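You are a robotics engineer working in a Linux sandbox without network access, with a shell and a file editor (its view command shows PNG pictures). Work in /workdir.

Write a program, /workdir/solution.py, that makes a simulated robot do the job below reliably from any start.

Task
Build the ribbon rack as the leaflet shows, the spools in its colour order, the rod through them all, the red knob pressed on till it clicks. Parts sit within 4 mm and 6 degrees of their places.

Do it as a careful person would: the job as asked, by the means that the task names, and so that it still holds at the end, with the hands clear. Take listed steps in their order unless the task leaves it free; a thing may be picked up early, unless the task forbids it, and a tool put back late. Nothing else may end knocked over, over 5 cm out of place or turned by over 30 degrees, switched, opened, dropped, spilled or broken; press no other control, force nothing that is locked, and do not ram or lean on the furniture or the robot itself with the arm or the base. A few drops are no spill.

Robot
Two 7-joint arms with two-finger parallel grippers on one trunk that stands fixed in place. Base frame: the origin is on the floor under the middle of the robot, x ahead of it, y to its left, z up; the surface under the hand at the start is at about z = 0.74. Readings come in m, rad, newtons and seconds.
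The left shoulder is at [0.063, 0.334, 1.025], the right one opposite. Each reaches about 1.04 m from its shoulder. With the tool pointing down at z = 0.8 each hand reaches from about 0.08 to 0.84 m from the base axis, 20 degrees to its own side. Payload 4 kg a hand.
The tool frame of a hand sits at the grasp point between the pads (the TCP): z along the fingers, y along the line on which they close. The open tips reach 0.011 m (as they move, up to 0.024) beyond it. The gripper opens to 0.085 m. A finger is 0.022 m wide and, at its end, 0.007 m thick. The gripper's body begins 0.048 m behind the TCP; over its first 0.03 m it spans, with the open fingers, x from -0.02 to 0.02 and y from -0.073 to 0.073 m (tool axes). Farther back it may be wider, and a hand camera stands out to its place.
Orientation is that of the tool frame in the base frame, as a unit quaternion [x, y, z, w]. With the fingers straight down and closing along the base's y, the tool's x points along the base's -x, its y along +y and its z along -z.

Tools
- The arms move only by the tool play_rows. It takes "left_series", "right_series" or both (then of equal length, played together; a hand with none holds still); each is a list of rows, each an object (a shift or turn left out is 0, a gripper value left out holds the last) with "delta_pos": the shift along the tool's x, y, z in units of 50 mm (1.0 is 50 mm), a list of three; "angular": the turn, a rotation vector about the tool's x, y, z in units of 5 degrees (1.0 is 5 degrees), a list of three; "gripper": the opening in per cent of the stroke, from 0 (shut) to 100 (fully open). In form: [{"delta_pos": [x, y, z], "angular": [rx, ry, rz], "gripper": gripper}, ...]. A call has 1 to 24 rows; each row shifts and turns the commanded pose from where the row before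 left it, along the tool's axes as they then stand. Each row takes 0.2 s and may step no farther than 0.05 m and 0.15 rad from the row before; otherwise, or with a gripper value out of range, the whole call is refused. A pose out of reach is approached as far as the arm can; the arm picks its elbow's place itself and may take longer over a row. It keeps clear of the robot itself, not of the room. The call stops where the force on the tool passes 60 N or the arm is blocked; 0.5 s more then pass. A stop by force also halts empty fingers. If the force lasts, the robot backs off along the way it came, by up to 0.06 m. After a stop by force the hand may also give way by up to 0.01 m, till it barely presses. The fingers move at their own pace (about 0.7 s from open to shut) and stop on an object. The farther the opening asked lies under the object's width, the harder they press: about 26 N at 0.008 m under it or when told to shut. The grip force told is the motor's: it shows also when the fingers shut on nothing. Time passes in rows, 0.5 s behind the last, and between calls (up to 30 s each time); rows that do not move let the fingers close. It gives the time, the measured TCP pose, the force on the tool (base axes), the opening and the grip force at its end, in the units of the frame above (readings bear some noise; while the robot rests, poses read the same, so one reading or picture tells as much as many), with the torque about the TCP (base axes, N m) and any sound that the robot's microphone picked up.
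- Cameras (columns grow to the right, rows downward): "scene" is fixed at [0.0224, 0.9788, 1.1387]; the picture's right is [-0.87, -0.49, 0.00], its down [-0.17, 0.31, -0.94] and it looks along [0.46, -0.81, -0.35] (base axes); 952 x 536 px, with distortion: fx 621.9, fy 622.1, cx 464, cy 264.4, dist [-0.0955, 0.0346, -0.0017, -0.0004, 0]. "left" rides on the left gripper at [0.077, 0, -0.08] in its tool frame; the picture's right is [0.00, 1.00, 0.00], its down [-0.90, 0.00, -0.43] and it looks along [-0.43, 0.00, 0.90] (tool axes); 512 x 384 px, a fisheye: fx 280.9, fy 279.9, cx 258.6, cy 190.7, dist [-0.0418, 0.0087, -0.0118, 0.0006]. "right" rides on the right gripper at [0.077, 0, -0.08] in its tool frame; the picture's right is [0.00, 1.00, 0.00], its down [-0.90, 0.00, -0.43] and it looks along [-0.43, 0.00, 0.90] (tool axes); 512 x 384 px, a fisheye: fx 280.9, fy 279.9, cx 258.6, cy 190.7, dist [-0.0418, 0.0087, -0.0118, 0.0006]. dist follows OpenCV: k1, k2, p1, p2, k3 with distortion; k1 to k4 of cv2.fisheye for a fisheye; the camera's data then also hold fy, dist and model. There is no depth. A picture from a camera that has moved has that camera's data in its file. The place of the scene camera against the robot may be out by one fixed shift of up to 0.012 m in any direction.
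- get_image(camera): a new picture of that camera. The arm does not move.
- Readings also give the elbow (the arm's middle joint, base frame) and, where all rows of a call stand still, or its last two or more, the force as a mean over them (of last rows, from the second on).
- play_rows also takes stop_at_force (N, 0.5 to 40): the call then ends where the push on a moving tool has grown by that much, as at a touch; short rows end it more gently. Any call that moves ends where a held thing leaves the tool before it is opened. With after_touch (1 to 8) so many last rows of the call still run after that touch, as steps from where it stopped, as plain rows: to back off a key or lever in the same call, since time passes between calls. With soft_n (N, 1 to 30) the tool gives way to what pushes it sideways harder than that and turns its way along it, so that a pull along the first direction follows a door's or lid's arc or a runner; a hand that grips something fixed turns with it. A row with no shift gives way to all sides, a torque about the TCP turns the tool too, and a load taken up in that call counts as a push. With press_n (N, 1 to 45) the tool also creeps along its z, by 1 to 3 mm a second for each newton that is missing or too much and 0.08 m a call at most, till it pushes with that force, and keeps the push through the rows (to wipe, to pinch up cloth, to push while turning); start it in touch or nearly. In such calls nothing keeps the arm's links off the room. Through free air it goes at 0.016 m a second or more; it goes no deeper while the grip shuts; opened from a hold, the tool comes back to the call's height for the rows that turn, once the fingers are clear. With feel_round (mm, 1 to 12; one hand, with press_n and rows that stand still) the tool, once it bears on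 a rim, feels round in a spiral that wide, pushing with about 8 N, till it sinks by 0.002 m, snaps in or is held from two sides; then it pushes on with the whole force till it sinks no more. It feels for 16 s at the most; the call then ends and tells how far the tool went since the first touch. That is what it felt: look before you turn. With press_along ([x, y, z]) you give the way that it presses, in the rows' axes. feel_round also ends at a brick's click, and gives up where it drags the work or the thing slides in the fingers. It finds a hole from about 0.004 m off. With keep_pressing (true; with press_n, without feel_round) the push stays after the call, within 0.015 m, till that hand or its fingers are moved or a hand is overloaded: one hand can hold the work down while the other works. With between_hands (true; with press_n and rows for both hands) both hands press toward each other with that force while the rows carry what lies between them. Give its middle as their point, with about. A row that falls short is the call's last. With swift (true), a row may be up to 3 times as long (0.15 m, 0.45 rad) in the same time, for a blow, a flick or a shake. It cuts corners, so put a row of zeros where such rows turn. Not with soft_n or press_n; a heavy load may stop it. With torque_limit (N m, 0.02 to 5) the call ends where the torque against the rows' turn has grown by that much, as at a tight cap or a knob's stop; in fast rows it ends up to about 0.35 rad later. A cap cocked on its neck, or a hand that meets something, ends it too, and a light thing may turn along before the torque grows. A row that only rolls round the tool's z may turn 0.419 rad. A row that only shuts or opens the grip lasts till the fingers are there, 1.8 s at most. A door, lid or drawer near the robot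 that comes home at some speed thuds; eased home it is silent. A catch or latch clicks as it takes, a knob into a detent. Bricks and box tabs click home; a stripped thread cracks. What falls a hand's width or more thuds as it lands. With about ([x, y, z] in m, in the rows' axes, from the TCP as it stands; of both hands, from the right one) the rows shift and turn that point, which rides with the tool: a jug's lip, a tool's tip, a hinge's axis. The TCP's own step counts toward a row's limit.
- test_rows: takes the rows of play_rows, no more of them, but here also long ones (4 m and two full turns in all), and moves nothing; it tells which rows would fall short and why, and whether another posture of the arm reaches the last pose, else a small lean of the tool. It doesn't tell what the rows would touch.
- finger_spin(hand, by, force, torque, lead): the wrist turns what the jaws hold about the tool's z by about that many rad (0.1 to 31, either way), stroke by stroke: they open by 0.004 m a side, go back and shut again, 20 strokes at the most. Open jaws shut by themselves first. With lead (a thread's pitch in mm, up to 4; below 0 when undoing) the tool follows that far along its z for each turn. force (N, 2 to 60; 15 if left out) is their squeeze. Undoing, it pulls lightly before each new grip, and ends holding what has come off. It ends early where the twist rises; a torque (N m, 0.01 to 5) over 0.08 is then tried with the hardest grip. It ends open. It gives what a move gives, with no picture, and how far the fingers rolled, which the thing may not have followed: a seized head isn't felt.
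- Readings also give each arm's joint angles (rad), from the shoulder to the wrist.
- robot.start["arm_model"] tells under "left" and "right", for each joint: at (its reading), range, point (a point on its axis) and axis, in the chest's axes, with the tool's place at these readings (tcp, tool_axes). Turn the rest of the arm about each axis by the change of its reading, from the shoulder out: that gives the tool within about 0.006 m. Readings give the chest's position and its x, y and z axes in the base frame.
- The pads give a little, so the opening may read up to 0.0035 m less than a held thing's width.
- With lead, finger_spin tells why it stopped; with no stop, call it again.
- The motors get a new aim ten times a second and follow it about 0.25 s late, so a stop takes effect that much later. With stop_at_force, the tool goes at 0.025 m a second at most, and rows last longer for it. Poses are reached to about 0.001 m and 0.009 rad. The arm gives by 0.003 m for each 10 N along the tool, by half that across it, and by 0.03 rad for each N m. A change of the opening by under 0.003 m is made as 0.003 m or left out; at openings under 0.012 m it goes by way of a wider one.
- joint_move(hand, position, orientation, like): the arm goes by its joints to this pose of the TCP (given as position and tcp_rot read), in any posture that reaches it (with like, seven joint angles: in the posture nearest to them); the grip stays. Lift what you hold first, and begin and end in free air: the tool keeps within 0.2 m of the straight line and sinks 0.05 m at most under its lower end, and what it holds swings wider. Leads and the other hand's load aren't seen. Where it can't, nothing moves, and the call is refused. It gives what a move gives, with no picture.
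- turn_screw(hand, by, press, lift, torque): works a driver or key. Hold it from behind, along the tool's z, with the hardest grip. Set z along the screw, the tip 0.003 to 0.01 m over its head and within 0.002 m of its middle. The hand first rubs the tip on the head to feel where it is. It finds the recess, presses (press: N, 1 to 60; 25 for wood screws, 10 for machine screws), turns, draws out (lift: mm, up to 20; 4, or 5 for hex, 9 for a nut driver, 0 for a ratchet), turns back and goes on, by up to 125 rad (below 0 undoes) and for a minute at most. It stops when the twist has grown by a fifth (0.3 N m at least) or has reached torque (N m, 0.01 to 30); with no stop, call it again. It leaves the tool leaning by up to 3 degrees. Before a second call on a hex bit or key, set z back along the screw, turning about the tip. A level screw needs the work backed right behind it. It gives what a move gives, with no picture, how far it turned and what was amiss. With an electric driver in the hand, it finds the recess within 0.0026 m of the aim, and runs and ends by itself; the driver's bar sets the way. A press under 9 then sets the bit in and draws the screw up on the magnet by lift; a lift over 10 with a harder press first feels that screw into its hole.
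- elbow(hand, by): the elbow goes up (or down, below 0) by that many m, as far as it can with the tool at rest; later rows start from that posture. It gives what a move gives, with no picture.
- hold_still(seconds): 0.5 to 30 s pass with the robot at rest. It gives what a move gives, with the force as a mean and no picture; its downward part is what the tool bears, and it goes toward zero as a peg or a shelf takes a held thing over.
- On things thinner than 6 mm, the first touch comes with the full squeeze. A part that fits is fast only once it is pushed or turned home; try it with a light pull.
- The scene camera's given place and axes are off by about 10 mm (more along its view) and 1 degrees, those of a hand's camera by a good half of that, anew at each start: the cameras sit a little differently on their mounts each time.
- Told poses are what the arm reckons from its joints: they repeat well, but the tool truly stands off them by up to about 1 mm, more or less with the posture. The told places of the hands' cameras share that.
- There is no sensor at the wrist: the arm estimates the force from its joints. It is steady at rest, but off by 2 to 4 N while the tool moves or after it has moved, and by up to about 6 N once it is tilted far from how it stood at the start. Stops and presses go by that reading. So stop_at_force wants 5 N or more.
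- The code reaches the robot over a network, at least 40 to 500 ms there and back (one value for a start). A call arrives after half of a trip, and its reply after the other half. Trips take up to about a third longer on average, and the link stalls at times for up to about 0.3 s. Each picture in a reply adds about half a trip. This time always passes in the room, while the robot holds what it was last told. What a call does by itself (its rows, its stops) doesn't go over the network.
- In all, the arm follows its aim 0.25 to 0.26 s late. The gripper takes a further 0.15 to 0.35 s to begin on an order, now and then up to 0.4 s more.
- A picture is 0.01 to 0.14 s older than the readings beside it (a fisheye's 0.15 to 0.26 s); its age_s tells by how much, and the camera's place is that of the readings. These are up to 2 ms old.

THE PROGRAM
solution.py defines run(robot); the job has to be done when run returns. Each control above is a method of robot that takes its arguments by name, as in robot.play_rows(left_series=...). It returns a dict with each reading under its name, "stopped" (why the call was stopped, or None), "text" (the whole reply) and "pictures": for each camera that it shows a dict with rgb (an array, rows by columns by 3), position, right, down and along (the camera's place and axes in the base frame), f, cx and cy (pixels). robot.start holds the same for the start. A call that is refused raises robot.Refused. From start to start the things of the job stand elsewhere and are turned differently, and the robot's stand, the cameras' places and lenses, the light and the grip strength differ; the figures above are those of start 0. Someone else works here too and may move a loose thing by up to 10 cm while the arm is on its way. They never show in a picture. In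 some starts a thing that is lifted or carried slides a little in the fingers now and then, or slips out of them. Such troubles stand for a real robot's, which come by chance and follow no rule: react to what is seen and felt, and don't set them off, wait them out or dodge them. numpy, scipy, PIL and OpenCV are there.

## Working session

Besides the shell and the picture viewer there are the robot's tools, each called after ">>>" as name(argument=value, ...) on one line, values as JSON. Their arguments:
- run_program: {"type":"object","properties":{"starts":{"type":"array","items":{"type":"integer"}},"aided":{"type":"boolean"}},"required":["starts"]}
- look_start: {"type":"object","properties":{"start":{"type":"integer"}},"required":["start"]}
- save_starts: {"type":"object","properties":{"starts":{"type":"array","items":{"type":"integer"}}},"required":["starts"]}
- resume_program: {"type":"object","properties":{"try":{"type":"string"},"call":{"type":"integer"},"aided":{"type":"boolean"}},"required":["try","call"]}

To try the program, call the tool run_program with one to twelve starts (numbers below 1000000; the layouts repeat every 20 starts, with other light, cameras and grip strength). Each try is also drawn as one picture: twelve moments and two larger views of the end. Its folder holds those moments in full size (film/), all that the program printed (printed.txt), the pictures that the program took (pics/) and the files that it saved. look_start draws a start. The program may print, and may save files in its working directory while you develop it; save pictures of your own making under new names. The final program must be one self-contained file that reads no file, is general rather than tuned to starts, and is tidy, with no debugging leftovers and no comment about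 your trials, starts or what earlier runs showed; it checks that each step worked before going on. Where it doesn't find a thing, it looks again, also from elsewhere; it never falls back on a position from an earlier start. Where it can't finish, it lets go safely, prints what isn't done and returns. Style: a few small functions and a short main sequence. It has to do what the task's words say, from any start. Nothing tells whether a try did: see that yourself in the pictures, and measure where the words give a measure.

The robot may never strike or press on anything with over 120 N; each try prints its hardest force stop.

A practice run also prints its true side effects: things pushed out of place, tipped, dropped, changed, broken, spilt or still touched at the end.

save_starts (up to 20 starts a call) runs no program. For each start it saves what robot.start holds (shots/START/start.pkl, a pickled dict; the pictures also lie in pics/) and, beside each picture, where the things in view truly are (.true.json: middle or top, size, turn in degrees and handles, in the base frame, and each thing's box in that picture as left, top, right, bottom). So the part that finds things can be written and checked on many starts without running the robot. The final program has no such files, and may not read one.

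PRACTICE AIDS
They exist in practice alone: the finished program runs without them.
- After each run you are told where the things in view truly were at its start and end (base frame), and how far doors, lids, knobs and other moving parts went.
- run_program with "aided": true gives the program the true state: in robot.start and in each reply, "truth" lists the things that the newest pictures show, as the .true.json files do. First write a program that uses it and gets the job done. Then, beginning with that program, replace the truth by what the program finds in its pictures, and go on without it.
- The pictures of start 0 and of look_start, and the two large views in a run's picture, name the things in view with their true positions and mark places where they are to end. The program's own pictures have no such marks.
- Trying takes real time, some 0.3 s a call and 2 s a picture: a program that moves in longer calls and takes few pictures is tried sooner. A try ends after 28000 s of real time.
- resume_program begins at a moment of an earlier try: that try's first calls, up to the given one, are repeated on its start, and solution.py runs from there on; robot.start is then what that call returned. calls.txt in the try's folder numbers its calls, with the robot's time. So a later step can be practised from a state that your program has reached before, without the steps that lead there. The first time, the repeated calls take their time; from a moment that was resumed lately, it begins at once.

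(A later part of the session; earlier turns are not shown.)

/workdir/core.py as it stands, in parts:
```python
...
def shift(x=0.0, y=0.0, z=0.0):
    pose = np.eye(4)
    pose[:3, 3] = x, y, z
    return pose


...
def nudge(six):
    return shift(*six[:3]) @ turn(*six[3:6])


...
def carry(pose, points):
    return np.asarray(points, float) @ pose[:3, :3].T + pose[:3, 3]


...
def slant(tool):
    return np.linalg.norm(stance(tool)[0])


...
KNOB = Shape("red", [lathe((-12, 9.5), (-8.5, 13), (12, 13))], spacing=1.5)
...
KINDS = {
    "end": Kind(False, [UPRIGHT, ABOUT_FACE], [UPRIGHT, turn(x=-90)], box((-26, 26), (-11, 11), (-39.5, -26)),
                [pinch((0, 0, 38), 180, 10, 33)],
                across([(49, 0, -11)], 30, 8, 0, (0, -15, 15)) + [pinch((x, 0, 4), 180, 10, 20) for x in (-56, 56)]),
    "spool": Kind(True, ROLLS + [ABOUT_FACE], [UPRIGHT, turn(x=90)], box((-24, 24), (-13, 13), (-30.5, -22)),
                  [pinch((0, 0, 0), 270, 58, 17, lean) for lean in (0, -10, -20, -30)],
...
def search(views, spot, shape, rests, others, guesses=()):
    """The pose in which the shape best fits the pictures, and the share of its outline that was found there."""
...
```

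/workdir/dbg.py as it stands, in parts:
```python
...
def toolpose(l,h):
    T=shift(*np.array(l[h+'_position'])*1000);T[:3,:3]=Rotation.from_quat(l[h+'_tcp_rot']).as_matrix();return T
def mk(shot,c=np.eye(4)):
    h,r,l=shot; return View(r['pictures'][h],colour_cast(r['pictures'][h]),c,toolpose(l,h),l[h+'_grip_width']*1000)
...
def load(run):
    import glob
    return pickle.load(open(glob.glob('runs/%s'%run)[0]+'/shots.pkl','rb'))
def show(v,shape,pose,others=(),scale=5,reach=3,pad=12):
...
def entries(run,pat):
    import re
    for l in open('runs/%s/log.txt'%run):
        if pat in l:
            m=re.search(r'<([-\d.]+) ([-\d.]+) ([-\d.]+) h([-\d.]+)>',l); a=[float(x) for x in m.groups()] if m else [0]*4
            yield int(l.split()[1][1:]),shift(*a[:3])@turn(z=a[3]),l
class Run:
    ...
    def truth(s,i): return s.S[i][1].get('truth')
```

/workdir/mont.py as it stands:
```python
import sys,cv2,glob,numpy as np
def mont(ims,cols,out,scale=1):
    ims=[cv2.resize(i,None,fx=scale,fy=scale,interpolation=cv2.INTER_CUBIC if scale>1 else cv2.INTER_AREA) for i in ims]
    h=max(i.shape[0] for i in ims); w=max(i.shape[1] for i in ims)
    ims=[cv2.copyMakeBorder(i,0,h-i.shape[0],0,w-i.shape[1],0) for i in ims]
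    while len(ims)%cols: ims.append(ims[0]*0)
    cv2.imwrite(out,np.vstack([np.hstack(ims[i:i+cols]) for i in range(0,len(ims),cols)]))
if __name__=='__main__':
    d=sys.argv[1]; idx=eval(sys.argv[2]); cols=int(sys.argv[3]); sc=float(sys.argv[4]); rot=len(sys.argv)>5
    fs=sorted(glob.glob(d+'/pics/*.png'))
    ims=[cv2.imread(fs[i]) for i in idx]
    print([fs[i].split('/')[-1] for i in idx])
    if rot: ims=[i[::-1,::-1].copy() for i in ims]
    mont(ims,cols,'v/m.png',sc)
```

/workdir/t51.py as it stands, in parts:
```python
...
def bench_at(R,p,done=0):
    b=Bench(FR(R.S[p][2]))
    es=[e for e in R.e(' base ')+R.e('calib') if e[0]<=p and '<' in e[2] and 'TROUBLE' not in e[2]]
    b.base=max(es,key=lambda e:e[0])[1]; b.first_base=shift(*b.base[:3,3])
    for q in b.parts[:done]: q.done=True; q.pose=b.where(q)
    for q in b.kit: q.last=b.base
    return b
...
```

```bash
cd /workdir && for r in 031_start81 031_start1059 031_start1032; do echo == $r; grep -E "knob|pressed|bore" runs/$r/log.txt | grep -v -E "check|cand|stored" | cut -c1-215; done
```

```text
== 031_start81
#112 p32 identify knob 0.87 <375.7 -212.3 766.3 h-165.77>{red end k [375, -215, 765] y103.0 t90} [0.25 -0.97 0]
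#419 p104 bore -12.00 1.02 <376.4 -212.0 765.0 h-167.72>{red end k [376, -214, 765] y59.0 t90} [0.21 -0.98 -0]
#419 p104 grasp knob 2.28 right True 16 [-4.85 -1.2 0] 103.87 [-0 -4.66 18.94]
#422 p105 pick knob 0.73 55 [-1.43 0.16 0 -1.33] <376.2 -212.2 765.0 h-167.46>{red end k [376, -214, 765] y59.0 t90}
#424 p106 pick knob 0.79 47 [-0.03 -1.59 0 -0.42] <375.9 -210.6 765.0 h-167.87>{red end k [376, -214, 765] y59.0 t90}
#437 p107 measure knob [-0.27 0.49 -1.35 -0.04 2.62 0.38] [-0.55 -0.67 0.2] [40 4 36 0] [50 5 54 0] [-0.53 -0.51 -1.91 -2.62 0.01 0.38]
#449 p107 pressed False 12.52 [0.91 -13.45 -0.24 -0.68 0.09 -0.91] <543.3 -58.4 783.2 h-1.83>{red end k [543, -57, 782] y-92.0 t93}
#457 p107 TROUBLE fit_part knob it did not click on |spool rod [546, 80, 783] y178.0 t90; red end kno [541, -57, 782] y-89.0 t92
#476 p111 identify knob 0.90 <401.9 72.0 754.5 h179.55>{red end k [403, 70, 753] y0.0 t90} [-0.01 -1 -0]
#479 p112 bore 12.00 0.23 <401.4 70.6 754.5 h179.98>{red end k [403, 70, 753] y0.0 t90} [-0 -1 -0]
#479 p112 grasp knob 4.41 right True 16 [-5 0.04 0] 89.55 [-0 -4.66 18.94]
#483 p113 pick knob 0.79 70 [-1.34 0.89 -0 0.3] <403.3 71.1 754.5 h179.85>{red end k [403, 70, 753] y0.0 t90}
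#485 p114 pick knob 0.95 73 [0.26 0.19 -0 -0.2] <403.0 70.9 754.5 h179.66>{red end k [403, 70, 753] y0.0 t90}
#501 p115 measure knob [-0.03 0.93 0.66 -0.08 2.13 0.29] [1.83 -0.99 0.16] [48 5 36 0] [48 6 55 0] [-0.97 -0.8 1.48 -2.13 0.06 0.3]
#531 p115 pressed False 13.68 [2.22 8.18 1.17 -1.09 -0.2 -0.7] <545.7 -39.0 784.6 h-1.92>{red end k [545, -39, 784] y-166.0 t87}
#559 p115 TROUBLE fit_part knob it did not click on |spool rod [546, 81, 783] y178.0 t90; red end kno [542, -65, 783] y-173.0 t88
#579 p119 identify knob 0.98 <401.2 69.1 753.4 h1.11>{red end k [400, 69, 753] y0.0 t90} [-0.02 1 -0]
#582 p120 bore 12.00 0.36 <400.9 68.6 753.4 h0.14>{red end k [400, 69, 753] y0.0 t90} [-0 1 0]
#582 p120 grasp knob -0.57 right True 16 [5 0.1 -0] -88.89 [-0 -4.66 18.94]
#585 p121 pick knob 0.96 70 [-0.31 0.15 0 -0.9] <400.9 69.2 753.4 h0.20>{red end k [400, 69, 753] y0.0 t90}
#587 p122 pick knob 1.00 71 [-0.05 -0.21 0 -0.14] <400.8 69.0 753.4 h0.06>{red end k [400, 69, 753] y0.0 t90}
#602 p123 measure knob [-1.2 0.86 0.06 -0.07 2.09 0.35] [1.52 -0.88 -0.04] [46 4 35 0] [47 5 52 0] [-0.9 0.52 -0.36 -2.09 0.04 0.35]
#634 p123 pressed False 16.63 [2 8.35 0.63 -1.29 -0.02 -0.71] <545.2 -37.7 784.1 h-2.30>{red end k [545, -37, 784] y-19.0 t87}
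#664 p123 TROUBLE fit_part knob it did not click on |spool rod [546, 80, 783] y178.0 t90; red end kno [541, -65, 784] y-5.0 t89
#685 p127 identify knob 0.88 <404.7 72.2 755.1 h1.54>{red end k [405, 72, 753] y0.0 t90} [-0.03 1 -0]
#688 p128 bore -12.00 0.95 <404.2 70.3 755.1 h-0.10>{red end k [405, 72, 753] y0.0 t90} [0 1 -0]
#688 p128 grasp knob -0.56 right True 16 [5 0.13 -0] -88.46 [-0 -4.66 18.94]
#691 p129 pick knob 0.97 70 [1.61 0.02 -0 -2.05] <406.3 72.3 755.1 h-0.50>{red end k [405, 72, 753] y0.0 t90}
#693 p130 pick knob 1.00 71 [-0.45 -0 -0 -0.28] <405.8 72.2 755.1 h-0.78>{red end k [405, 72, 753] y0.0 t90}
#708 p131 measure knob [-0.97 0.62 1.92 -0.05 1.42 0.16] [1.83 -0.84 0.1] [46 5 33 0] [46 5 56 0] [-0.65 0.4 1.49 -1.42 0.04 0.17]
#740 p131 pressed False 20.21 [2.43 8.18 0.99 -1.63 0.16 -0.64] <546.2 -36.7 784.5 h-2.26>{red end k [545, -37, 784] y-18.0 t87}
#770 p131 TROUBLE fit_part knob it did not click on |spool rod [546, 81, 783] y178.0 t90; red end kno [542, -63, 783] y-4.0 t90
#789 p135 identify knob 0.85 <412.6 71.9 754.8 h-0.99>{red end k [413, 71, 753] y179.0 t90} [0.02 1 0]
#792 p136 bore -12.00 0.95 <412.0 70.8 754.8 h-0.72>{red end k [413, 71, 753] y179.0 t90} [0.01 1 0]
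#792 p136 grasp knob -0.65 right True 16 [5 -0.09 0] -90.99 [-0 -4.66 18.94]
#796 p137 pick knob 0.96 70 [1.44 0.01 -0 0.11] <414.0 71.9 754.8 h-0.88>{red end k [413, 71, 753] y179.0 t90}
#798 p138 pick knob 1.00 71 [0.11 -0.24 -0 0.33] <414.1 71.7 754.8 h-0.55>{red end k [413, 71, 753] y179.0 t90}
#813 p139 measure knob [-0.88 0.86 0.51 -0.08 1.96 0.26] [1.82 -0.2 0.17] [48 3 32 0] [48 5 56 0] [-0.9 0.15 0.92 -1.96 0.05 0.27]
#849 p139 pressed False 21.06 [2.87 10.66 -0.39 -1.74 -0.03 -0.63] <547.0 -33.2 783.1 h-2.21>{red end k [546, -38, 784] y-179.0 t89}
#881 p139 TROUBLE fit_part knob it did not click on |spool rod [547, 81, 783] y178.0 t90; red end kno [543, -67, 785] y175.0 t91
#900 p143 identify knob 0.99 <404.7 66.3 753.6 h0.15>{red end k [404, 66, 753] y-180.0 t90} [-0 1 -0]
#903 p144 bore 12.00 0.38 <404.1 66.0 753.6 h-0.46>{red end k [404, 66, 753] y-180.0 t90} [0.01 1 -0]
#903 p144 grasp knob -0.61 right True 16 [5 0.01 -0] -89.85 [-0 -4.66 18.94]
#906 p145 pick knob 0.96 70 [-0.34 0.19 0 0.15] <404.4 66.5 753.6 h0.30>{red end k [404, 66, 753] y-180.0 t90}
#908 p146 pick knob 1.00 71 [-0.15 -0.4 0 0.29] <404.2 66.1 753.6 h0.59>{red end k [404, 66, 753] y-180.0 t90}
#922 p147 measure knob [-0.68 0.91 -0.42 -0.08 2.18 0.33] [1.13 -0.22 0.23] [48 3 33 0] [49 5 49 0] [-0.95 -0.12 0.43 -2.18 0.05 0.34]
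#952 p147 pressed True 17.20 [2.48 6.93 1.23 -0.95 0.05 -0.7] <546.5 -36.9 784.7 h-2.28>{red end k [546, -37, 784] y-173.0 t87}
== 031_start1059
#103 p32 identify knob 0.89 <402.1 -163.0 766.8 h176.60>{red end k [400, -163, 765] y85.0 t90} [-0.06 -1 0]
#391 p94 bore -12.00 0.89 <402.5 -161.6 765.0 h174.30>{red end k [402, -163, 765] y92.0 t90} [-0.1 -1 -0]
#391 p94 grasp knob 2.97 right True 16 [-4.99 0.38 0] 85.68 [-0 -4.66 18.94]
#394 p95 pick knob 0.75 56 [-1.72 -0.11 0 -0.83] <402.8 -162.7 765.0 h174.85>{red end k [402, -163, 765] y92.0 t90}
#396 p96 pick knob 0.81 54 [0.06 -0 0 -0.62] <402.7 -162.7 765.0 h174.23>{red end k [402, -163, 765] y92.0 t90}
#412 p97 measure knob [-1.15 0.26 -3.07 -0.02 0.87 -0.02] [1.07 -0.35 -0.17] [30 5 40 0] [46 5 55 0] [-0.27 1.14 -3.68 -0.87 0.02 -0.02]
#428 p97 pressed False 12.69 [1.16 -8.94 0.03 -1.04 -0.06 -0.83] <515.3 -53.3 783.5 h-10.37>{red end k [514, -52, 781] y-103.0 t92}
#442 p97 TROUBLE fit_part knob it did not click on |red end kno [511, -62, 781] y-98.0 t91
#463 p101 identify knob 0.89 <390.7 70.1 753.2 h-179.36>{red end k [390, 70, 753] y-1.0 t90} [0.01 -1 0]
#467 p102 bore -12.00 0.94 <390.4 70.7 753.2 h179.64>{red end k [390, 70, 753] y-1.0 t90} [-0.01 -1 0]
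#467 p102 grasp knob 3.91 right True 16 [-5 -0.06 0] 90.64 [-0 -4.66 18.94]
#471 p103 pick knob 0.70 70 [0.03 0.17 -0 -0.59] <390.7 69.9 753.2 h-179.95>{red end k [390, 70, 753] y-1.0 t90}
#473 p104 pick knob 0.79 71 [0.31 -0.2 -0 -0.34] <390.4 70.1 753.2 h179.71>{red end k [390, 70, 753] y-1.0 t90}
#488 p105 measure knob [-2.5 0.27 -0.31 -0.02 -0.16 -0.01] [1.12 -1.35 -0.01] [34 6 40 0] [42 6 55 0] [-0.28 2.66 -1.12 0.16 0.02 -0.01]
#512 p105 pressed True 18.37 [0.96 3.1 0.26 -1.29 0.34 -1.02] <517.2 -41.6 783.7 h-10.36>{red end k [516, -40, 783] y175.0 t89}
== 031_start1032
#270 p61 identify knob 0.83 <332.6 -155.8 765.9 h-165.19>{red end k [331, -158, 765] y105.0 t90} [0.26 -0.97 0]
#556 p126 bore -12.00 0.92 <333.1 -154.9 765.0 h-166.13>{red end k [333, -157, 765] y71.0 t90} [0.24 -0.97 -0]
#556 p126 grasp knob 3.06 right True 16 [-4.85 -1.21 0] 104.01 [-0 -4.66 18.94]
#559 p127 pick knob 0.80 56 [-1.46 0.1 0 -0.46] <333.6 -155.4 765.0 h-166.45>{red end k [333, -157, 765] y71.0 t90}
#561 p128 pick knob 0.75 55 [0.05 -0.58 0 -0.34] <333.4 -154.8 765.0 h-166.79>{red end k [333, -157, 765] y71.0 t90}
#575 p129 measure knob [-0.75 0.76 -2.15 -0.07 2.53 0.36] [1.31 -0.85 -0.01] [35 6 33 0] [48 7 48 0] [-0.8 -0.05 -1.74 -2.53 0.04 0.36]
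#586 p129 pressed False 12.07 [0.26 -13.51 0.28 -0.93 -0.13 0.4] <502.5 10.9 783.8 h11.08>{red end k [501, 12, 781] y-83.0 t94}
#596 p129 TROUBLE fit_part knob it did not click on |rack base [476, 137, 754] y-79.0 t0; red end kno [501, 8, 781] y-82.0 t93
#617 p133 identify knob 0.93 <333.5 139.1 753.8 h-178.02>{red end k [333, 138, 753] y1.0 t90} [0.03 -1 -0]
#620 p134 bore 12.00 0.23 <332.7 138.6 753.8 h-178.95>{red end k [333, 138, 753] y1.0 t90} [0.02 -1 -0]
#620 p134 grasp knob 4.95 right True 16 [-5 -0.17 0] 91.98 [-0 -4.66 18.94]
#625 p135 pick knob 0.84 69 [-0.21 0.09 -0 -0.59] <333.7 139.0 753.8 h-178.61>{red end k [333, 138, 753] y1.0 t90}
#627 p136 pick knob 0.96 71 [-0.09 -0.07 -0 -0.28] <333.8 139.1 753.8 h-178.88>{red end k [333, 138, 753] y1.0 t90}
#644 p137 measure knob [-1.26 1.06 1.3 -0.09 2.65 0.37] [2.45 -0.77 0.24] [44 2 37 0] [44 6 56 0] [-1.11 0.31 1.31 -2.65 0.06 0.37]
#670 p137 pressed True 18.27 [0.58 2.81 0.58 -1.66 0.34 -0.02] <499.9 26.9 784.1 h10.68>{red end k [498, 27, 783] y-169.0 t90}
```

```bash
cd /workdir && awk '$1>=430 && $1<=452 || $1>=494 && $1<=533' runs/031_start81/trace.txt | sed -E 's/ \[[-0-9., ]+\] F/ F/' | cut -c1-150; grep -E "^#(43[0-9]|49[0-9]|50[0-9]) " runs/031_start81/log.txt | cut -c1-200; grep " rod " runs/031_start81/log.txt | tail -12 | cut -c1-160
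```

```text
430 t842.2 r [541.6 -81.5 801.8] F[0.3, -0.2, -2.7] w0.0259  
431 t846.0 l [548.2 215.5 864.3] F[0.2, -1.2, 0.6] w0.0848  
432 t847.6 l [547.2 206.4 837.9] F[-0.1, -0.9, -0.3] w0.0424  
433 t848.6 l [548 205.1 833.6] F[-0.8, -0.9, -0.4] w0.0424  
434 t849.8 l [547.9 205 833.8] F[-0.7, -1.0, -0.4] w0.0424  
435 t852.4 l [547.3 190.1 795.3] F[-0.7, -0.1, 1.1] w0.0424 {'stop_at_force': 7.0} 
436 t854.4 l [547.4 190.3 795.7] F[-0.7, -0.3, 1.4] w0.0259  
437 picture p107 right
438 t856.8 r [542 -78.9 800.9] F[0.1, -0.2, -0.2] w0.0259  
439 t857.8 r [541.6 -71.5 800.4] F[0.5, 1.4, -2.0] w0.0259  
440 t858.9 r [541.3 -71.3 800.6] F[0.2, 0.7, -1.5] w0.0259  
441 t861.4 r [542.2 -61.1 800.7] F[-0.2, -0.1, -1.8] w0.0259 {'stop_at_force': 7.0} ["stopped in row 8 (right hand): the force on the tool changed by 
442 t862.6 r [541.8 -60.6 800.5] F[-0.7, -2.4, -1.2] w0.0259  
443 t863.6 l [547.8 193.1 796.1] F[-1.7, 4.6, 0.8] w0.0259  
444 t864.7 r [542.3 -61.6 800.7] F[-2.2, -5.6, -0.5] w0.0259  
445 t865.8 l [548.3 192.8 796.3] F[-1.6, 8.6, 1.3] w0.0259  
446 t866.8 r [542.5 -62.2 800.6] F[-2.6, -8.2, 0.4] w0.0259  
447 t867.9 l [548.3 192.3 796.5] F[-1.3, 11.1, 0.9] w0.0259  
448 t868.9 r [542.6 -62.4 800.6] F[-3.5, -10.9, 1.3] w0.0259  
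449 t870.1 l [548.3 192.2 796.4] F[-1.4, 14.0, 0.9] w0.0259  
450 t871.2 r [542.6 -63.6 800.7] F[-2.2, -8.8, 1.1] w0.0259  
451 t872.3 l [548.2 190.7 796.3] F[-0.6, 12.5, 1.1] w0.0259  
452 t873.6 r [542.5 -65.9 800.8] F[-0.3, -8.0, -0.1] w0.0259  
494 t964.3 r [540.7 -82.4 803.5] F[-1.4, 2.5, -1.4] w0.0253  
495 t968.0 l [549 214.8 865.3] F[-1.1, -0.6, 0.0] w0.0851  
496 t969.8 l [547.4 204.4 837] F[0.3, -1.1, 0.6] w0.0445  
497 t971.0 l [546.4 203 833.8] F[0.7, -1.3, 1.1] w0.0424  
498 t972.0 l [546.5 203 834] F[0.6, -1.4, 0.9] w0.0424  
499 t974.8 l [548.5 188.7 794.5] F[-0.8, -0.4, 0.5] w0.0424 {'stop_at_force': 7.0} 
500 t976.5 l [548.2 188.8 794.9] F[-1.0, -0.6, 0.2] w0.0253  
501 picture p115 right
502 t978.8 r [542.2 -82.2 804] F[-0.4, 0.9, 0.1] w0.0253  
503 t980.0 r [541.2 -73.4 804.3] F[-0.3, 0.3, -2.0] w0.0253  
504 t981.1 r [541.3 -73.4 804.5] F[-0.2, 0.3, -1.8] w0.0253  
505 t982.2 r [541.6 -74.6 803.5] F[0.3, 0.9, -0.8] w0.0253  
506 t983.2 r [542.1 -73.2 804.2] F[-0.1, 0.5, -2.6] w0.0253  
507 t984.3 r [540.8 -73.7 804.2] F[-0.7, 1.9, -1.2] w0.0253  
508 t985.4 r [542 -73.3 804] F[-0.9, 1.0, -2.2] w0.0253  
509 t988.1 r [542.7 -53.3 804.1] F[0.9, -1.0, -0.5] w0.0253 {'stop_at_force': 7.0} 
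510 t989.1 r [542.3 -52 804.4] F[1.7, -2.1, -2.5] w0.0253  
511 t990.3 l [548.1 189.3 794.9] F[-1.4, 2.1, 0.3] w0.0253  
512 t991.3 r [542.3 -48.9 804.9] F[0.0, 0.4, 0.4] w0.0253  
513 t992.4 l [547.9 188.2 794.8] F[-0.5, -3.7, 0.3] w0.0253  
514 t993.5 r [542.4 -47.9 805.2] F[1.4, 0.9, 1.3] w0.0253  
515 t994.5 l [548.3 189.1 794.5] F[-0.8, -3.4, 0.3] w0.0253  
516 t995.6 r [542.8 -47.1 805.5] F[0.5, -1.3, 1.4] w0.0253  
517 t996.7 l [547.5 189.2 794.8] F[-0.4, 0.1, 0.1] w0.0253  
518 t997.7 r [542.8 -47.2 805.2] F[-0.7, -4.8, 2.8] w0.0253  
519 t998.8 l [547.8 189.4 794.9] F[-0.4, 1.4, 0.1] w0.0253  
520 t999.8 r [543 -47.1 805.3] F[-1.3, -7.9, 1.9] w0.0253  
521 t1000.9 l [547.7 189.2 794.7] F[-0.4, 2.8, 0.3] w0.0253  
522 t1002.0 r [543.5 -45.1 805.8] F[-0.1, -7.0, 2.1] w0.0253  
523 t1003.1 l [548 189.5 794.7] F[-1.1, 3.9, 0.2] w0.0253  
524 t1004.2 r [543.6 -44.7 805.8] F[0.0, -8.6, 2.1] w0.0253  
525 t1005.2 l [548.3 189.8 794.8] F[-0.2, 5.6, 0.2] w0.0253  
526 t1006.3 r [544.1 -43.7 805.4] F[-1.1, -11.3, 3.7] w0.0253  
527 t1007.4 l [548.6 190.1 794.8] F[-0.8, 7.6, 0.2] w0.0253  
528 t1008.7 r [544.3 -43.7 805.3] F[-1.4, -13.4, 4.1] w0.0253  
529 t1009.7 l [548.7 190 794.9] F[-1.2, 9.0, 0.3] w0.0253  
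530 t1010.8 r [544.5 -43.2 805.3] F[-0.7, -15.6, 4.4] w0.0253  
531 t1011.9 l [549 190.2 794.9] F[-1.8, 11.8, 2.1] w0.0253  
532 t1012.9 r [544.5 -43.6 805.1] F[0.2, -12.9, 2.9] w0.0253  
533 t1014.0 l [548.9 189.7 795.1] F[-2.7, 13.3, 2.7] w0.0253  
#436 p106 gripped left 25.90 [-0.46 0.15 -0.95 -0.17 0.03 0.04]
#437 p107 measure knob [-0.27 0.49 -1.35 -0.04 2.62 0.38] [-0.55 -0.67 0.2] [40 4 36 0] [50 5 54 0] [-0.53 -0.51 -1.91 -2.62 0.01 0.38]
#490 p114 gripped right 25.30 [-0.26 0.12 -1.11 0.17 0.02 0.07]
#500 p114 gripped left 25.30 [0.19 1.54 -0.34 -0.28 0.19 -0.36]
#501 p115 measure knob [-0.03 0.93 0.66 -0.08 2.13 0.29] [1.83 -0.99 0.16] [48 5 36 0] [48 6 55 0] [-0.97 -0.8 1.48 -2.13 0.06 0.3]
#393 p93 rod False [0.16 151.12 -0.88 0.11 -0.28 -0.27]
#395 p94 rod False [0.82 120.84 -0.58 0.11 -0.25 -0.18]
#397 p95 rod False [0.47 90.44 -0.08 0.11 -0.28 -0.32]
#399 p96 rod False [0.46 60.19 0.24 -0.05 -0.25 -0.22]
#401 p97 rod False [0.32 36.31 1.04 -0.04 -0.28 -0.31]
#403 p98 rod False [0.58 16.71 0.26 0.19 -0.33 -0.16]
#405 p99 rod False [0.34 0.95 0.72 0.12 -0.25 0.17]
#457 p107 TROUBLE fit_part knob it did not click on |spool rod [546, 80, 783] y178.0 t90; red end kno [541, -57, 782] y-89.0 t92
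#559 p115 TROUBLE fit_part knob it did not click on |spool rod [546, 81, 783] y178.0 t90; red end kno [542, -65, 783] y-173.0 t88
#664 p123 TROUBLE fit_part knob it did not click on |spool rod [546, 80, 783] y178.0 t90; red end kno [541, -65, 784] y-5.0 t89
#770 p131 TROUBLE fit_part knob it did not click on |spool rod [546, 81, 783] y178.0 t90; red end kno [542, -63, 783] y-4.0 t90
#881 p139 TROUBLE fit_part knob it did not click on |spool rod [547, 81, 783] y178.0 t90; red end kno [543, -67, 785] y175.0 t91
```

```bash
cd /workdir && grep -h "pressed" runs/02[6-9]*/log.txt runs/031*/log.txt | cut -d' ' -f3- | cut -c1-150
```

```text
pressed True 16.23 [1.36 0.69 0.15 -0.44 0.02 -0.05] <415.8 67.6 783.6 h-6.64>{red end k [417, 69, 783] y-99.0 t88}
pressed True 17.01 [0.83 2.08 0.28 -0.94 0.42 -0.37] <524.3 -47.2 783.8 h-9.71>{red end k [524, -47, 783] y134.0 t90}
pressed True 17.62 [1.49 1.58 -0.75 -1.06 0.39 -0.25] <515.8 -38.4 782.7 h-9.54>{red end k [516, -39, 783] y137.0 t90}
pressed True 21.87 [1.15 1.04 0.33 -1.45 -0.08 -0.4] <415.8 73.0 783.8 h-6.71>{red end k [417, 73, 783] y-96.0 t88}
pressed True 17.22 [1.04 1.31 0.42 -0.63 0.1 -0.62] <543.5 -43.0 783.9 h-1.51>{red end k [545, -42, 783] y-109.0 t89}
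pressed False 28.63 [0.83 8.4 -2.54 -2.17 0.49 -0.95] <431.5 -82.4 780.9 h2.00>{red end k [432, -92, 779] y158.0 t84}
pressed False 34.28 [1.16 7.93 -0.83 -2.11 0.54 -0.94] <431.6 -82.3 782.6 h2.05>{red end k [431, -81, 786] y-133.0 t82}
pressed False 32.52 [2 8.32 3.39 -2.26 -0.15 -0.81] <433.0 -82.5 786.9 h2.13>{red end k [433, -86, 795] y176.0 t117}
pressed True 15.84 [2.34 1.97 0.23 -1.03 0.18 0.12] <545.6 63.0 783.7 h1.68>{red end k [545, 64, 783] y139.0 t90}
pressed False 21.84 [2.23 8.31 -2.78 -1.94 0.25 -0.24] <477.3 -43.3 780.7 h-0.57>{red end k [478, -47, 779] y-179.0 t86}
pressed True 16.53 [1.33 2.75 1.07 -1.08 0.29 -0.22] <479.3 -48.9 784.6 h2.28>{red end k [480, -50, 783] y3.0 t89}
pressed True 17.64 [1.01 2.95 0.03 -0.97 0.62 -0.11] <490.3 -41.9 783.5 h-3.83>{red end k [491, -41, 783] y90.0 t91}
pressed True 17.46 [1.37 1.5 -0.33 -1.32 0.21 -0.2] <530.7 -38.5 783.1 h-8.62>{red end k [531, -37, 783] y154.0 t90}
pressed True 16.37 [1.53 0.45 0.47 -0.92 -0.09 -0.43] <582.0 -48.0 783.9 h18.95>{red end k [582, -47, 784] y-74.0 t87}
pressed True 20.72 [1.35 2.35 0.11 -1.4 0.01 -0.22] <431.4 -42.0 783.6 h-3.61>{red end k [431, -42, 783] y175.0 t90}
pressed True 16.83 [0.71 0.96 -0.25 -1.4 0.06 -0.31] <424.1 -74.5 783.2 h-6.84>{red end k [424, -73, 783] y-11.0 t92}
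pressed True 20.33 [0.86 1.84 0.48 -1.28 0.09 -0.08] <392.2 1.2 783.9 h-14.86>{red end k [393, 2, 783] y165.0 t90}
pressed True 15.26 [0.72 1.51 0.64 -1.02 0.06 -0.02] <445.5 -38.8 784.1 h2.72>{red end k [446, -38, 783] y-177.0 t90}
pressed True 14.70 [1.24 1.45 0.02 -0.74 0.14 -0.01] <523.8 -45.1 783.5 h-9.60>{red end k [524, -45, 783] y171.0 t90}
pressed True 15.38 [0.88 1.48 -0.19 -0.89 -0.22 0.02] <414.9 -7.1 783.3 h-4.65>{red end k [415, -7, 783] y175.0 t90}
pressed False 11.49 [0.21 -10.33 -0.05 -0.67 -0.14 -0.47] <493.1 -117.3 783.4 h2.13>{red end k [492, -116, 783] y-2.0 t96}
pressed True 14.85 [1.19 4.16 0.81 -0.87 -0.16 -0.17] <493.3 -102.9 784.3 h2.36>{red end k [493, -103, 784] y-176.0 t88}
pressed True 16.24 [1.46 1.72 0.48 -1.21 -0.09 -0.4] <564.5 -54.0 784.0 h11.48>{red end k [565, -54, 783] y11.0 t89}
pressed True 17.86 [0.9 1.39 -0.08 -0.98 0.16 -0.22] <508.9 -43.4 783.4 h-9.83>{red end k [510, -44, 783] y156.0 t90}
pressed False 12.07 [0.26 -13.51 0.28 -0.93 -0.13 0.4] <502.5 10.9 783.8 h11.08>{red end k [501, 12, 781] y-83.0 t94}
pressed True 18.27 [0.58 2.81 0.58 -1.66 0.34 -0.02] <499.9 26.9 784.1 h10.68>{red end k [498, 27, 783] y-169.0 t90}
pressed False 12.69 [1.16 -8.94 0.03 -1.04 -0.06 -0.83] <515.3 -53.3 783.5 h-10.37>{red end k [514, -52, 781] y-103.0 t92}
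pressed True 18.37 [0.96 3.1 0.26 -1.29 0.34 -1.02] <517.2 -41.6 783.7 h-10.36>{red end k [516, -40, 783] y175.0 t89}
pressed True 18.23 [1.54 0.77 0.5 -0.93 0.24 -0.83] <415.5 72.0 784.0 h-7.21>{red end k [416, 72, 783] y-101.0 t88}
pressed True 16.04 [2.33 2.09 0.08 -0.58 -0.05 0.37] <542.5 64.1 783.6 h1.37>{red end k [542, 65, 783] y163.0 t90}
pressed True 16.08 [1.38 6.19 0.42 -1.18 -0.02 -0.16] <441.7 -49.2 783.9 h-3.17>{red end k [442, -48, 784] y-161.0 t90}
pressed True 14.84 [1.31 2.25 0.52 -0.82 -0.04 -0.21] <557.0 -87.8 784.0 h-11.34>{red end k [556, -87, 783] y169.0 t90}
pressed True 16.99 [1.53 1.25 0.6 -0.66 0.57 -0.12] <513.9 -39.6 784.1 h-9.30>{red end k [515, -40, 783] y-102.0 t89}
pressed False 12.52 [0.91 -13.45 -0.24 -0.68 0.09 -0.91] <543.3 -58.4 783.2 h-1.83>{red end k [543, -57, 782] y-92.0 t93}
pressed False 13.68 [2.22 8.18 1.17 -1.09 -0.2 -0.7] <545.7 -39.0 784.6 h-1.92>{red end k [545, -39, 784] y-166.0 t87}
pressed False 16.63 [2 8.35 0.63 -1.29 -0.02 -0.71] <545.2 -37.7 784.1 h-2.30>{red end k [545, -37, 784] y-19.0 t87}
pressed False 20.21 [2.43 8.18 0.99 -1.63 0.16 -0.64] <546.2 -36.7 784.5 h-2.26>{red end k [545, -37, 784] y-18.0 t87}
pressed False 21.06 [2.87 10.66 -0.39 -1.74 -0.03 -0.63] <547.0 -33.2 783.1 h-2.21>{red end k [546, -38, 784] y-179.0 t89}
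pressed True 17.20 [2.48 6.93 1.23 -0.95 0.05 -0.7] <546.5 -36.9 784.7 h-2.28>{red end k [546, -37, 784] y-173.0 t87}
pressed True 17.10 [0.68 3.69 0.76 -0.59 -0.08 -0.64] <431.7 -92.9 784.2 h2.49>{red end k [431, -91, 784] y-84.0 t88}
pressed True 16.02 [1.13 1.38 0.37 -0.7 -0.47 -0.42] <482.9 -52.8 783.8 h2.32>{red end k [483, -52, 783] y-97.0 t89}
pressed True 16.27 [1.26 3.8 0.89 -1.37 0.1 -0.51] <490.7 -42.3 784.3 h-3.90>{red end k [491, -42, 783] y176.0 t90}
```

```bash
cd /workdir && cat dbg.py t51.py | head -90
```

```text
from core import *
import pickle
from mont import mont
np.set_printoptions(precision=2,suppress=True,linewidth=170)
def draw(view,items,camera=None,scale=3,crop=None,others=()):
    camera=view.camera if camera is None else camera
    im=cv2.resize(np.clip(view.rgb[...,::-1],0,255).astype(np.uint8),None,fx=scale,fy=scale,interpolation=cv2.INTER_CUBIC)
    for shape,pose in items:
        P,px,n,cs=outline(view,camera,shape,pose,[o for o in others if o[0] is not shape])
        for u,v in px: cv2.circle(im,(int(round((u+.5)*scale-.5)),int(round((v+.5)*scale-.5))),1,(0,255,0),-1)
    if crop: im=im[crop[1]*scale:crop[3]*scale,crop[0]*scale:crop[2]*scale]
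    return im
def toolpose(l,h):
    T=shift(*np.array(l[h+'_position'])*1000);T[:3,:3]=Rotation.from_quat(l[h+'_tcp_rot']).as_matrix();return T
def mk(shot,c=np.eye(4)):
    h,r,l=shot; return View(r['pictures'][h],colour_cast(r['pictures'][h]),c,toolpose(l,h),l[h+'_grip_width']*1000)
def rect(view,pose,axes,ur,vr,w=0.0,s=6,grid=10):
    """picture laid on a plane of the pose's frame; axes e.g. (1,2): u along y, v along z"""
    u,v=np.meshgrid(np.arange(ur[0],ur[1],1/s),np.arange(vr[1],vr[0],-1/s))
    P=np.zeros(u.shape+(3,))+w; P[...,axes[0]]=u; P[...,axes[1]]=v
    im=cv2.remap(view.rgb,*view.pixels(carry(pose,P)).astype(np.float32).transpose(2,0,1),cv2.INTER_CUBIC)
    im=np.ascontiguousarray(np.clip(255*(im.clip(0,255)/255)**0.7,0,255).astype(np.uint8)[...,::-1])
    for a in range(int(np.ceil(ur[0]/grid))*grid,ur[1],grid):
        for b in range(int(np.ceil(vr[0]/grid))*grid,vr[1],grid): cv2.circle(im,(int((a-ur[0])*s),int((vr[1]-b)*s)),1,(255,255,0),-1)
        cv2.putText(im,str(a),(int((a-ur[0])*s)-8,12),0,0.4,(0,0,255),1)
    for b in range(int(np.ceil(vr[0]/grid))*grid,vr[1],grid): cv2.putText(im,str(b),(0,int((vr[1]-b)*s)+4),0,0.4,(0,0,255),1)
    return im
def load(run):
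    import glob
    return pickle.load(open(glob.glob('runs/%s'%run)[0]+'/shots.pkl','rb'))
def show(v,shape,pose,others=(),scale=5,reach=3,pad=12):
    P,px,n,cs=outline(v,v.camera,shape,pose,list(others)+v.gripper)
    im=cv2.resize(np.clip(255*(v.rgb[...,::-1]/255)**0.7,0,255).astype(np.uint8),None,fx=scale,fy=scale,interpolation=cv2.INTER_CUBIC)
    if len(P):
        w,g=find_edges(v,px,n,cs,reach)
        for (u,w_),c in [(p,(0,255,0)) for p in px]+[(p,(0,0,255)) for p in (px+w[:,None]*n)[g]]:
            cv2.circle(im,(int(round((u+.5)*scale-.5)),int(round((w_+.5)*scale-.5))),1,c,-1)
    q=v.pixels(carry(pose,shape.corners)); lo=np.clip(q.min(0)-pad,0,[490,360]).astype(int)*scale; hi=np.maximum(q.max(0)+pad,20).astype(int)*scale
    return im[lo[1]:hi[1],lo[0]:hi[0]]
def corr(run):
    import re
    out={}
    for l in open('runs/%s/log.txt'%run):
        m=re.search(r'calib (\w+) \[([^\]]*)\]',l)
        if m: out[m.group(1)]=nudge([float(a) for a in m.group(2).split()])
    return out
def entries(run,pat):
    import re
    for l in open('runs/%s/log.txt'%run):
        if pat in l:
            m=re.search(r'<([-\d.]+) ([-\d.]+) ([-\d.]+) h([-\d.]+)>',l); a=[float(x) for x in m.groups()] if m else [0]*4
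            yield int(l.split()[1][1:]),shift(*a[:3])@turn(z=a[3]),l
class Run:
    def __init__(s,run): s.S=load(run); s.C=corr(run); s.run=run
    def v(s,i): return mk(s.S[i],s.C.get(s.S[i][0],np.eye(4)))
    def e(s,pat): return list(entries(s.run,pat))
    def truth(s,i): return s.S[i][1].get('truth')
from dbg import *
import core,re,sys
class FR:
    def __init__(s,l): s.start=l
def bench_at(R,p,done=0):
    b=Bench(FR(R.S[p][2]))
    es=[e for e in R.e(' base ')+R.e('calib') if e[0]<=p and '<' in e[2] and 'TROUBLE' not in e[2]]
    b.base=max(es,key=lambda e:e[0])[1]; b.first_base=shift(*b.base[:3,3])
    for q in b.parts[:done]: q.done=True; q.pose=b.where(q)
    for q in b.kit: q.last=b.base
    return b
def tr(R,p,name,near=None):
    T=[t for i in range(p-2,p+1) for t in R.truth(i) if name in t['name']]
    if near is not None: T=sorted(T,key=lambda t:np.linalg.norm(np.array(t['centre'])*1000-near))
    return T[0]
KN=[('019_start34',169),('020_start39',201),('020_start45',118)]+[('028_start62',p) for p in (107,116,125,133)]+[('028_start64',p) for p in (113,120,123,129,132,138,149)]
if __name__=='__main__':
    for run,p in KN:
        R=Run(run); b=bench_at(R,p,11); t=tr(R,p,'knob'); c=np.array(t['centre'])*1000
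        k=b.knob; k.last=shift(*c+(10,-20,60)); views=[R.v(i) for i in range(p-2,p+1)]
        t0=time.process_time(); identify(b,k,views,c)
        print(run,p,'tilt',t['tilt'],'yaw',t['yaw'],None if k.pose is None else (k.pose[:3,3]-c,k.pose[:3,1],round(refine(views,KNOB,k.pose,b.things(k),FLAT,(2,))[1],2),bool(k.holder)),'%.1fs'%(time.process_time()-t0))
```

```bash
cd /workdir && cat > t62.py <<'EOF'
from t51 import *
import glob
D=[]
for d in sorted(glob.glob('runs/02[2-9]_*')+glob.glob('runs/031_*')):
    run=d[5:]
    try: E=list(entries(run,'measure knob'))
    except Exception: continue
    if not E: continue
    R=Run(run)
    for p,_,l in E:
        T=[t for t in R.truth(p) or [] if 'knob' in t['name']]
        if not T or R.S[p][0]!='right': continue
        b=bench_at(R,p,11)
        D.append((run,p,R.S[p],R.C['right'],b.base,T[0],l))
pickle.dump(D,open('kn.pkl','wb'))
for run,p,s,c,base,t,l in D:
    tool=toolpose(s[2],'right'); q=carry(np.linalg.inv(tool),np.array(t['centre'])*1000)
    lean=slant(tool); g=np.linalg.inv(KINDS['knob'].holds[0 if lean<12 else 1].pose)[:3,3]
    m=re.search(r'knob \[([^\]]*)\]',l); x=np.array(m.group(1).split(),float)
    est=(nudge(x)@shift(*g))[:3,3]
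    print(run,p,'lean %.0f'%lean,'true-nom',q-g,'est-true',est-q,'t',t['tilt'],re.findall(r'\[[^\]]*\]',l)[2:4])
EOF
OMP_NUM_THREADS=1 python t62.py
```

```text
028_start1020 112 lean 5 true-nom [ 0.98 -0.36  0.19] est-true [-1.38 -0.44 -0.87] t 90 ['[42 8 44 0]', '[42 9 52 0]']
028_start53 100 lean 5 true-nom [-1.24 -0.84 -0.03] est-true [-0.02  0.58 -0.98] t 90 ['[37 6 45 0]', '[43 7 56 0]']
028_start59 97 lean 5 true-nom [ 0.17  0.26 -0.5 ] est-true [ 0.03 -0.44  0.12] t 90 ['[43 5 38 0]', '[50 7 54 0]']
028_start60 110 lean 5 true-nom [0.11 1.14 0.66] est-true [-0.18 -1.28 -1.53] t 90 ['[48 5 35 0]', '[49 7 49 0]']
028_start61 99 lean 5 true-nom [-0.63  0.15 -0.69] est-true [-1.04 -1.05 -0.67] t 90 ['[42 9 33 0]', '[42 12 44 0]']
028_start62 111 lean 5 true-nom [-0.09  0.69 -0.05] est-true [-0.65 -0.8  -2.39] t 92 ['[31 6 48 0]', '[45 7 53 0]']
028_start62 120 lean 5 true-nom [ 0.64 -0.37  1.03] est-true [-3.55  0.87  3.12] t 76 ['[32 7 48 0]', '[44 7 53 0]']
028_start62 129 lean 20 true-nom [-0.99  0.46  2.47] est-true [ 0.23 -0.5  -3.05] t 96 ['[6 5 32 0]', '[34 6 57 0]']
028_start63 124 lean 5 true-nom [ 1.45  0.35 -0.51] est-true [-1.61  0.32 -0.71] t 90 ['[43 7 38 0]', '[43 8 49 0]']
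028_start64 144 lean 5 true-nom [-1.54 -0.43  2.23] est-true [ 0.38 -0.64 -2.09] t 90 ['[39 0 22 0]', '[43 6 46 0]']
028_start64 155 lean 5 true-nom [-4.03  0.26  2.72] est-true [ 0.9  -0.99 -2.33] t 90 ['[41 3 45 0]', '[42 4 53 0]']
028_start65 100 lean 5 true-nom [ 1.4  -0.55  0.61] est-true [-2.2   0.12 -1.9 ] t 90 ['[36 8 47 0]', '[44 8 54 0]']
028_start66 112 lean 5 true-nom [1.37 0.01 0.74] est-true [-1.37 -0.32 -0.9 ] t 90 ['[45 9 28 0]', '[45 13 34 0]']
028_start67 104 lean 5 true-nom [0.52 0.77 0.02] est-true [-1.06 -1.34 -0.9 ] t 90 ['[48 5 36 0]', '[49 5 53 0]']
029_start68 139 lean 5 true-nom [ 1.02 -0.87  0.11] est-true [ 0.11  0.26 -0.11] t 90 ['[42 3 40 0]', '[52 4 54 0]']
029_start69 142 lean 5 true-nom [ 1.63 -1.04  0.01] est-true [-0.48  0.24 -1.22] t 108 ['[31 4 36 0]', '[52 5 51 0]']
029_start70 108 lean 5 true-nom [-1.05  0.71  0.07] est-true [-0.94 -1.18 -0.7 ] t 91 ['[43 6 38 0]', '[44 7 49 0]']
029_start71 129 lean 5 true-nom [ 1.1   0.09 -0.58] est-true [-0.41 -0.77  0.17] t 89 ['[47 2 39 0]', '[48 4 55 0]']
029_start73 121 lean 5 true-nom [1.78 0.53 0.55] est-true [-0.95 -0.79 -0.54] t 91 ['[45 8 46 0]', '[45 9 51 0]']
029_start75 113 lean 5 true-nom [-0.19  0.44 -0.65] est-true [ 0.08 -0.65  0.69] t 90 ['[46 2 34 0]', '[46 4 54 0]']
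029_start76 129 lean 5 true-nom [ 4.29 -1.02  0.71] est-true [-2.13  0.79 -0.67] t 90 ['[43 5 40 0]', '[49 7 57 0]']
029_start76 137 lean 5 true-nom [ 1.46 -0.91  0.06] est-true [-0.    0.08  1.34] t 90 ['[42 4 46 0]', '[43 6 51 0]']
029_start77 124 lean 5 true-nom [-0.03  0.43  1.06] est-true [ 0.47 -0.37 -1.09] t 90 ['[49 3 38 0]', '[50 4 54 0]']
031_start1019 103 lean 5 true-nom [ 0.48 -0.23  0.  ] est-true [ 0.19 -0.21 -0.65] t 90 ['[47 6 45 0]', '[48 6 53 0]']
031_start1032 129 lean 5 true-nom [ 1.8  -0.62  0.7 ] est-true [-1.71  1.42 -3.  ] t 91 ['[35 6 33 0]', '[48 7 48 0]']
031_start1032 137 lean 5 true-nom [ 0.17 -0.83  2.96] est-true [-0.55  1.94 -1.81] t 92 ['[44 2 37 0]', '[44 6 56 0]']
031_start1059 97 lean 5 true-nom [-0.52 -1.44 -1.  ] est-true [-0.33  1.71 -2.12] t 90 ['[30 5 40 0]', '[46 5 55 0]']
031_start1059 105 lean 5 true-nom [-1.72 -1.02 -0.19] est-true [-0.83  1.3  -0.12] t 90 ['[34 6 40 0]', '[42 6 55 0]']
031_start60 101 lean 5 true-nom [-0.51  0.77  0.23] est-true [-0.01 -1.17 -0.9 ] t 90 ['[46 6 40 0]', '[46 7 53 0]']
031_start63 99 lean 5 true-nom [ 0.85 -0.7   0.36] est-true [-0.95  1.06 -1.52] t 90 ['[45 7 37 0]', '[45 7 53 0]']
031_start74 99 lean 5 true-nom [ 2.09 -0.54 -0.24] est-true [-2.51  0.47 -0.28] t 90 ['[32 7 24 0]', '[46 12 32 0]']
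031_start78 132 lean 5 true-nom [-0.54  0.06  1.32] est-true [ 0.13  0.61 -1.24] t 90 ['[42 6 34 0]', '[47 7 53 0]']
031_start79 102 lean 5 true-nom [-2.03  0.56  0.19] est-true [ 0.64 -1.27 -1.38] t 90 ['[38 5 43 0]', '[42 6 53 0]']
031_start81 107 lean 5 true-nom [1.78 0.02 0.13] est-true [-1.17  0.5  -1.64] t 90 ['[40 4 36 0]', '[50 5 54 0]']
031_start81 115 lean 5 true-nom [0.53 0.01 2.54] est-true [ 0.16  0.96 -2.  ] t 90 ['[48 5 36 0]', '[48 6 55 0]']
031_start81 123 lean 5 true-nom [ 0.47  0.18 -0.3 ] est-true [-0.97  0.72  0.24] t 90 ['[46 4 35 0]', '[47 5 52 0]']
031_start81 131 lean 5 true-nom [-0.4  -0.32  2.53] est-true [-0.1   0.96 -0.69] t 90 ['[46 5 33 0]', '[46 5 56 0]']
031_start81 139 lean 5 true-nom [-0.01  0.32  1.06] est-true [-0.21  0.59 -0.66] t 90 ['[48 3 32 0]', '[48 5 56 0]']
031_start81 147 lean 5 true-nom [-0.14  0.73  0.86] est-true [ 0.19  0.22 -1.4 ] t 90 ['[48 3 33 0]', '[49 5 49 0]']
031_start82 99 lean 5 true-nom [ 1.6  -0.16  0.54] est-true [-2.12  0.69 -1.04] t 90 ['[49 5 44 0]', '[49 5 53 0]']
031_start84 102 lean 5 true-nom [ 1.83  0.22 -0.27] est-true [-0.95 -1.11 -0.39] t 90 ['[37 4 40 0]', '[47 4 54 0]']
031_start85 135 lean 5 true-nom [-0.45  0.32  3.93] est-true [-0.92 -0.18 -2.13] t 94 ['[37 4 37 0]', '[44 5 53 0]']
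```

```bash
cd /workdir && cat > t63.py <<'EOF'
from t51 import *
D=pickle.load(open('kn.pkl','rb')); ims=[]
for run,p,s,c,base,t,l in D:
    if (run,p) in [('031_start1032',129),('031_start1059',97),('031_start81',107),('028_start62',111),('031_start82',99),('031_start1019',103),('031_start74',99),('028_start65',100)]:
        v=mk(s,c); tool=toolpose(s[2],'right')
        x=np.array(re.search(r'knob \[([^\]]*)\]',l).group(1).split(),float)
        pose=tool@nudge(x)@np.linalg.inv(KINDS['knob'].holds[0].pose)
        ims.append(cv2.resize(show(v,KNOB,pose,scale=5),(400,400)))
mont(ims,4,'v/m.png',1)
EOF
OMP_NUM_THREADS=1 python t63.py
```

```text
(no output)
```

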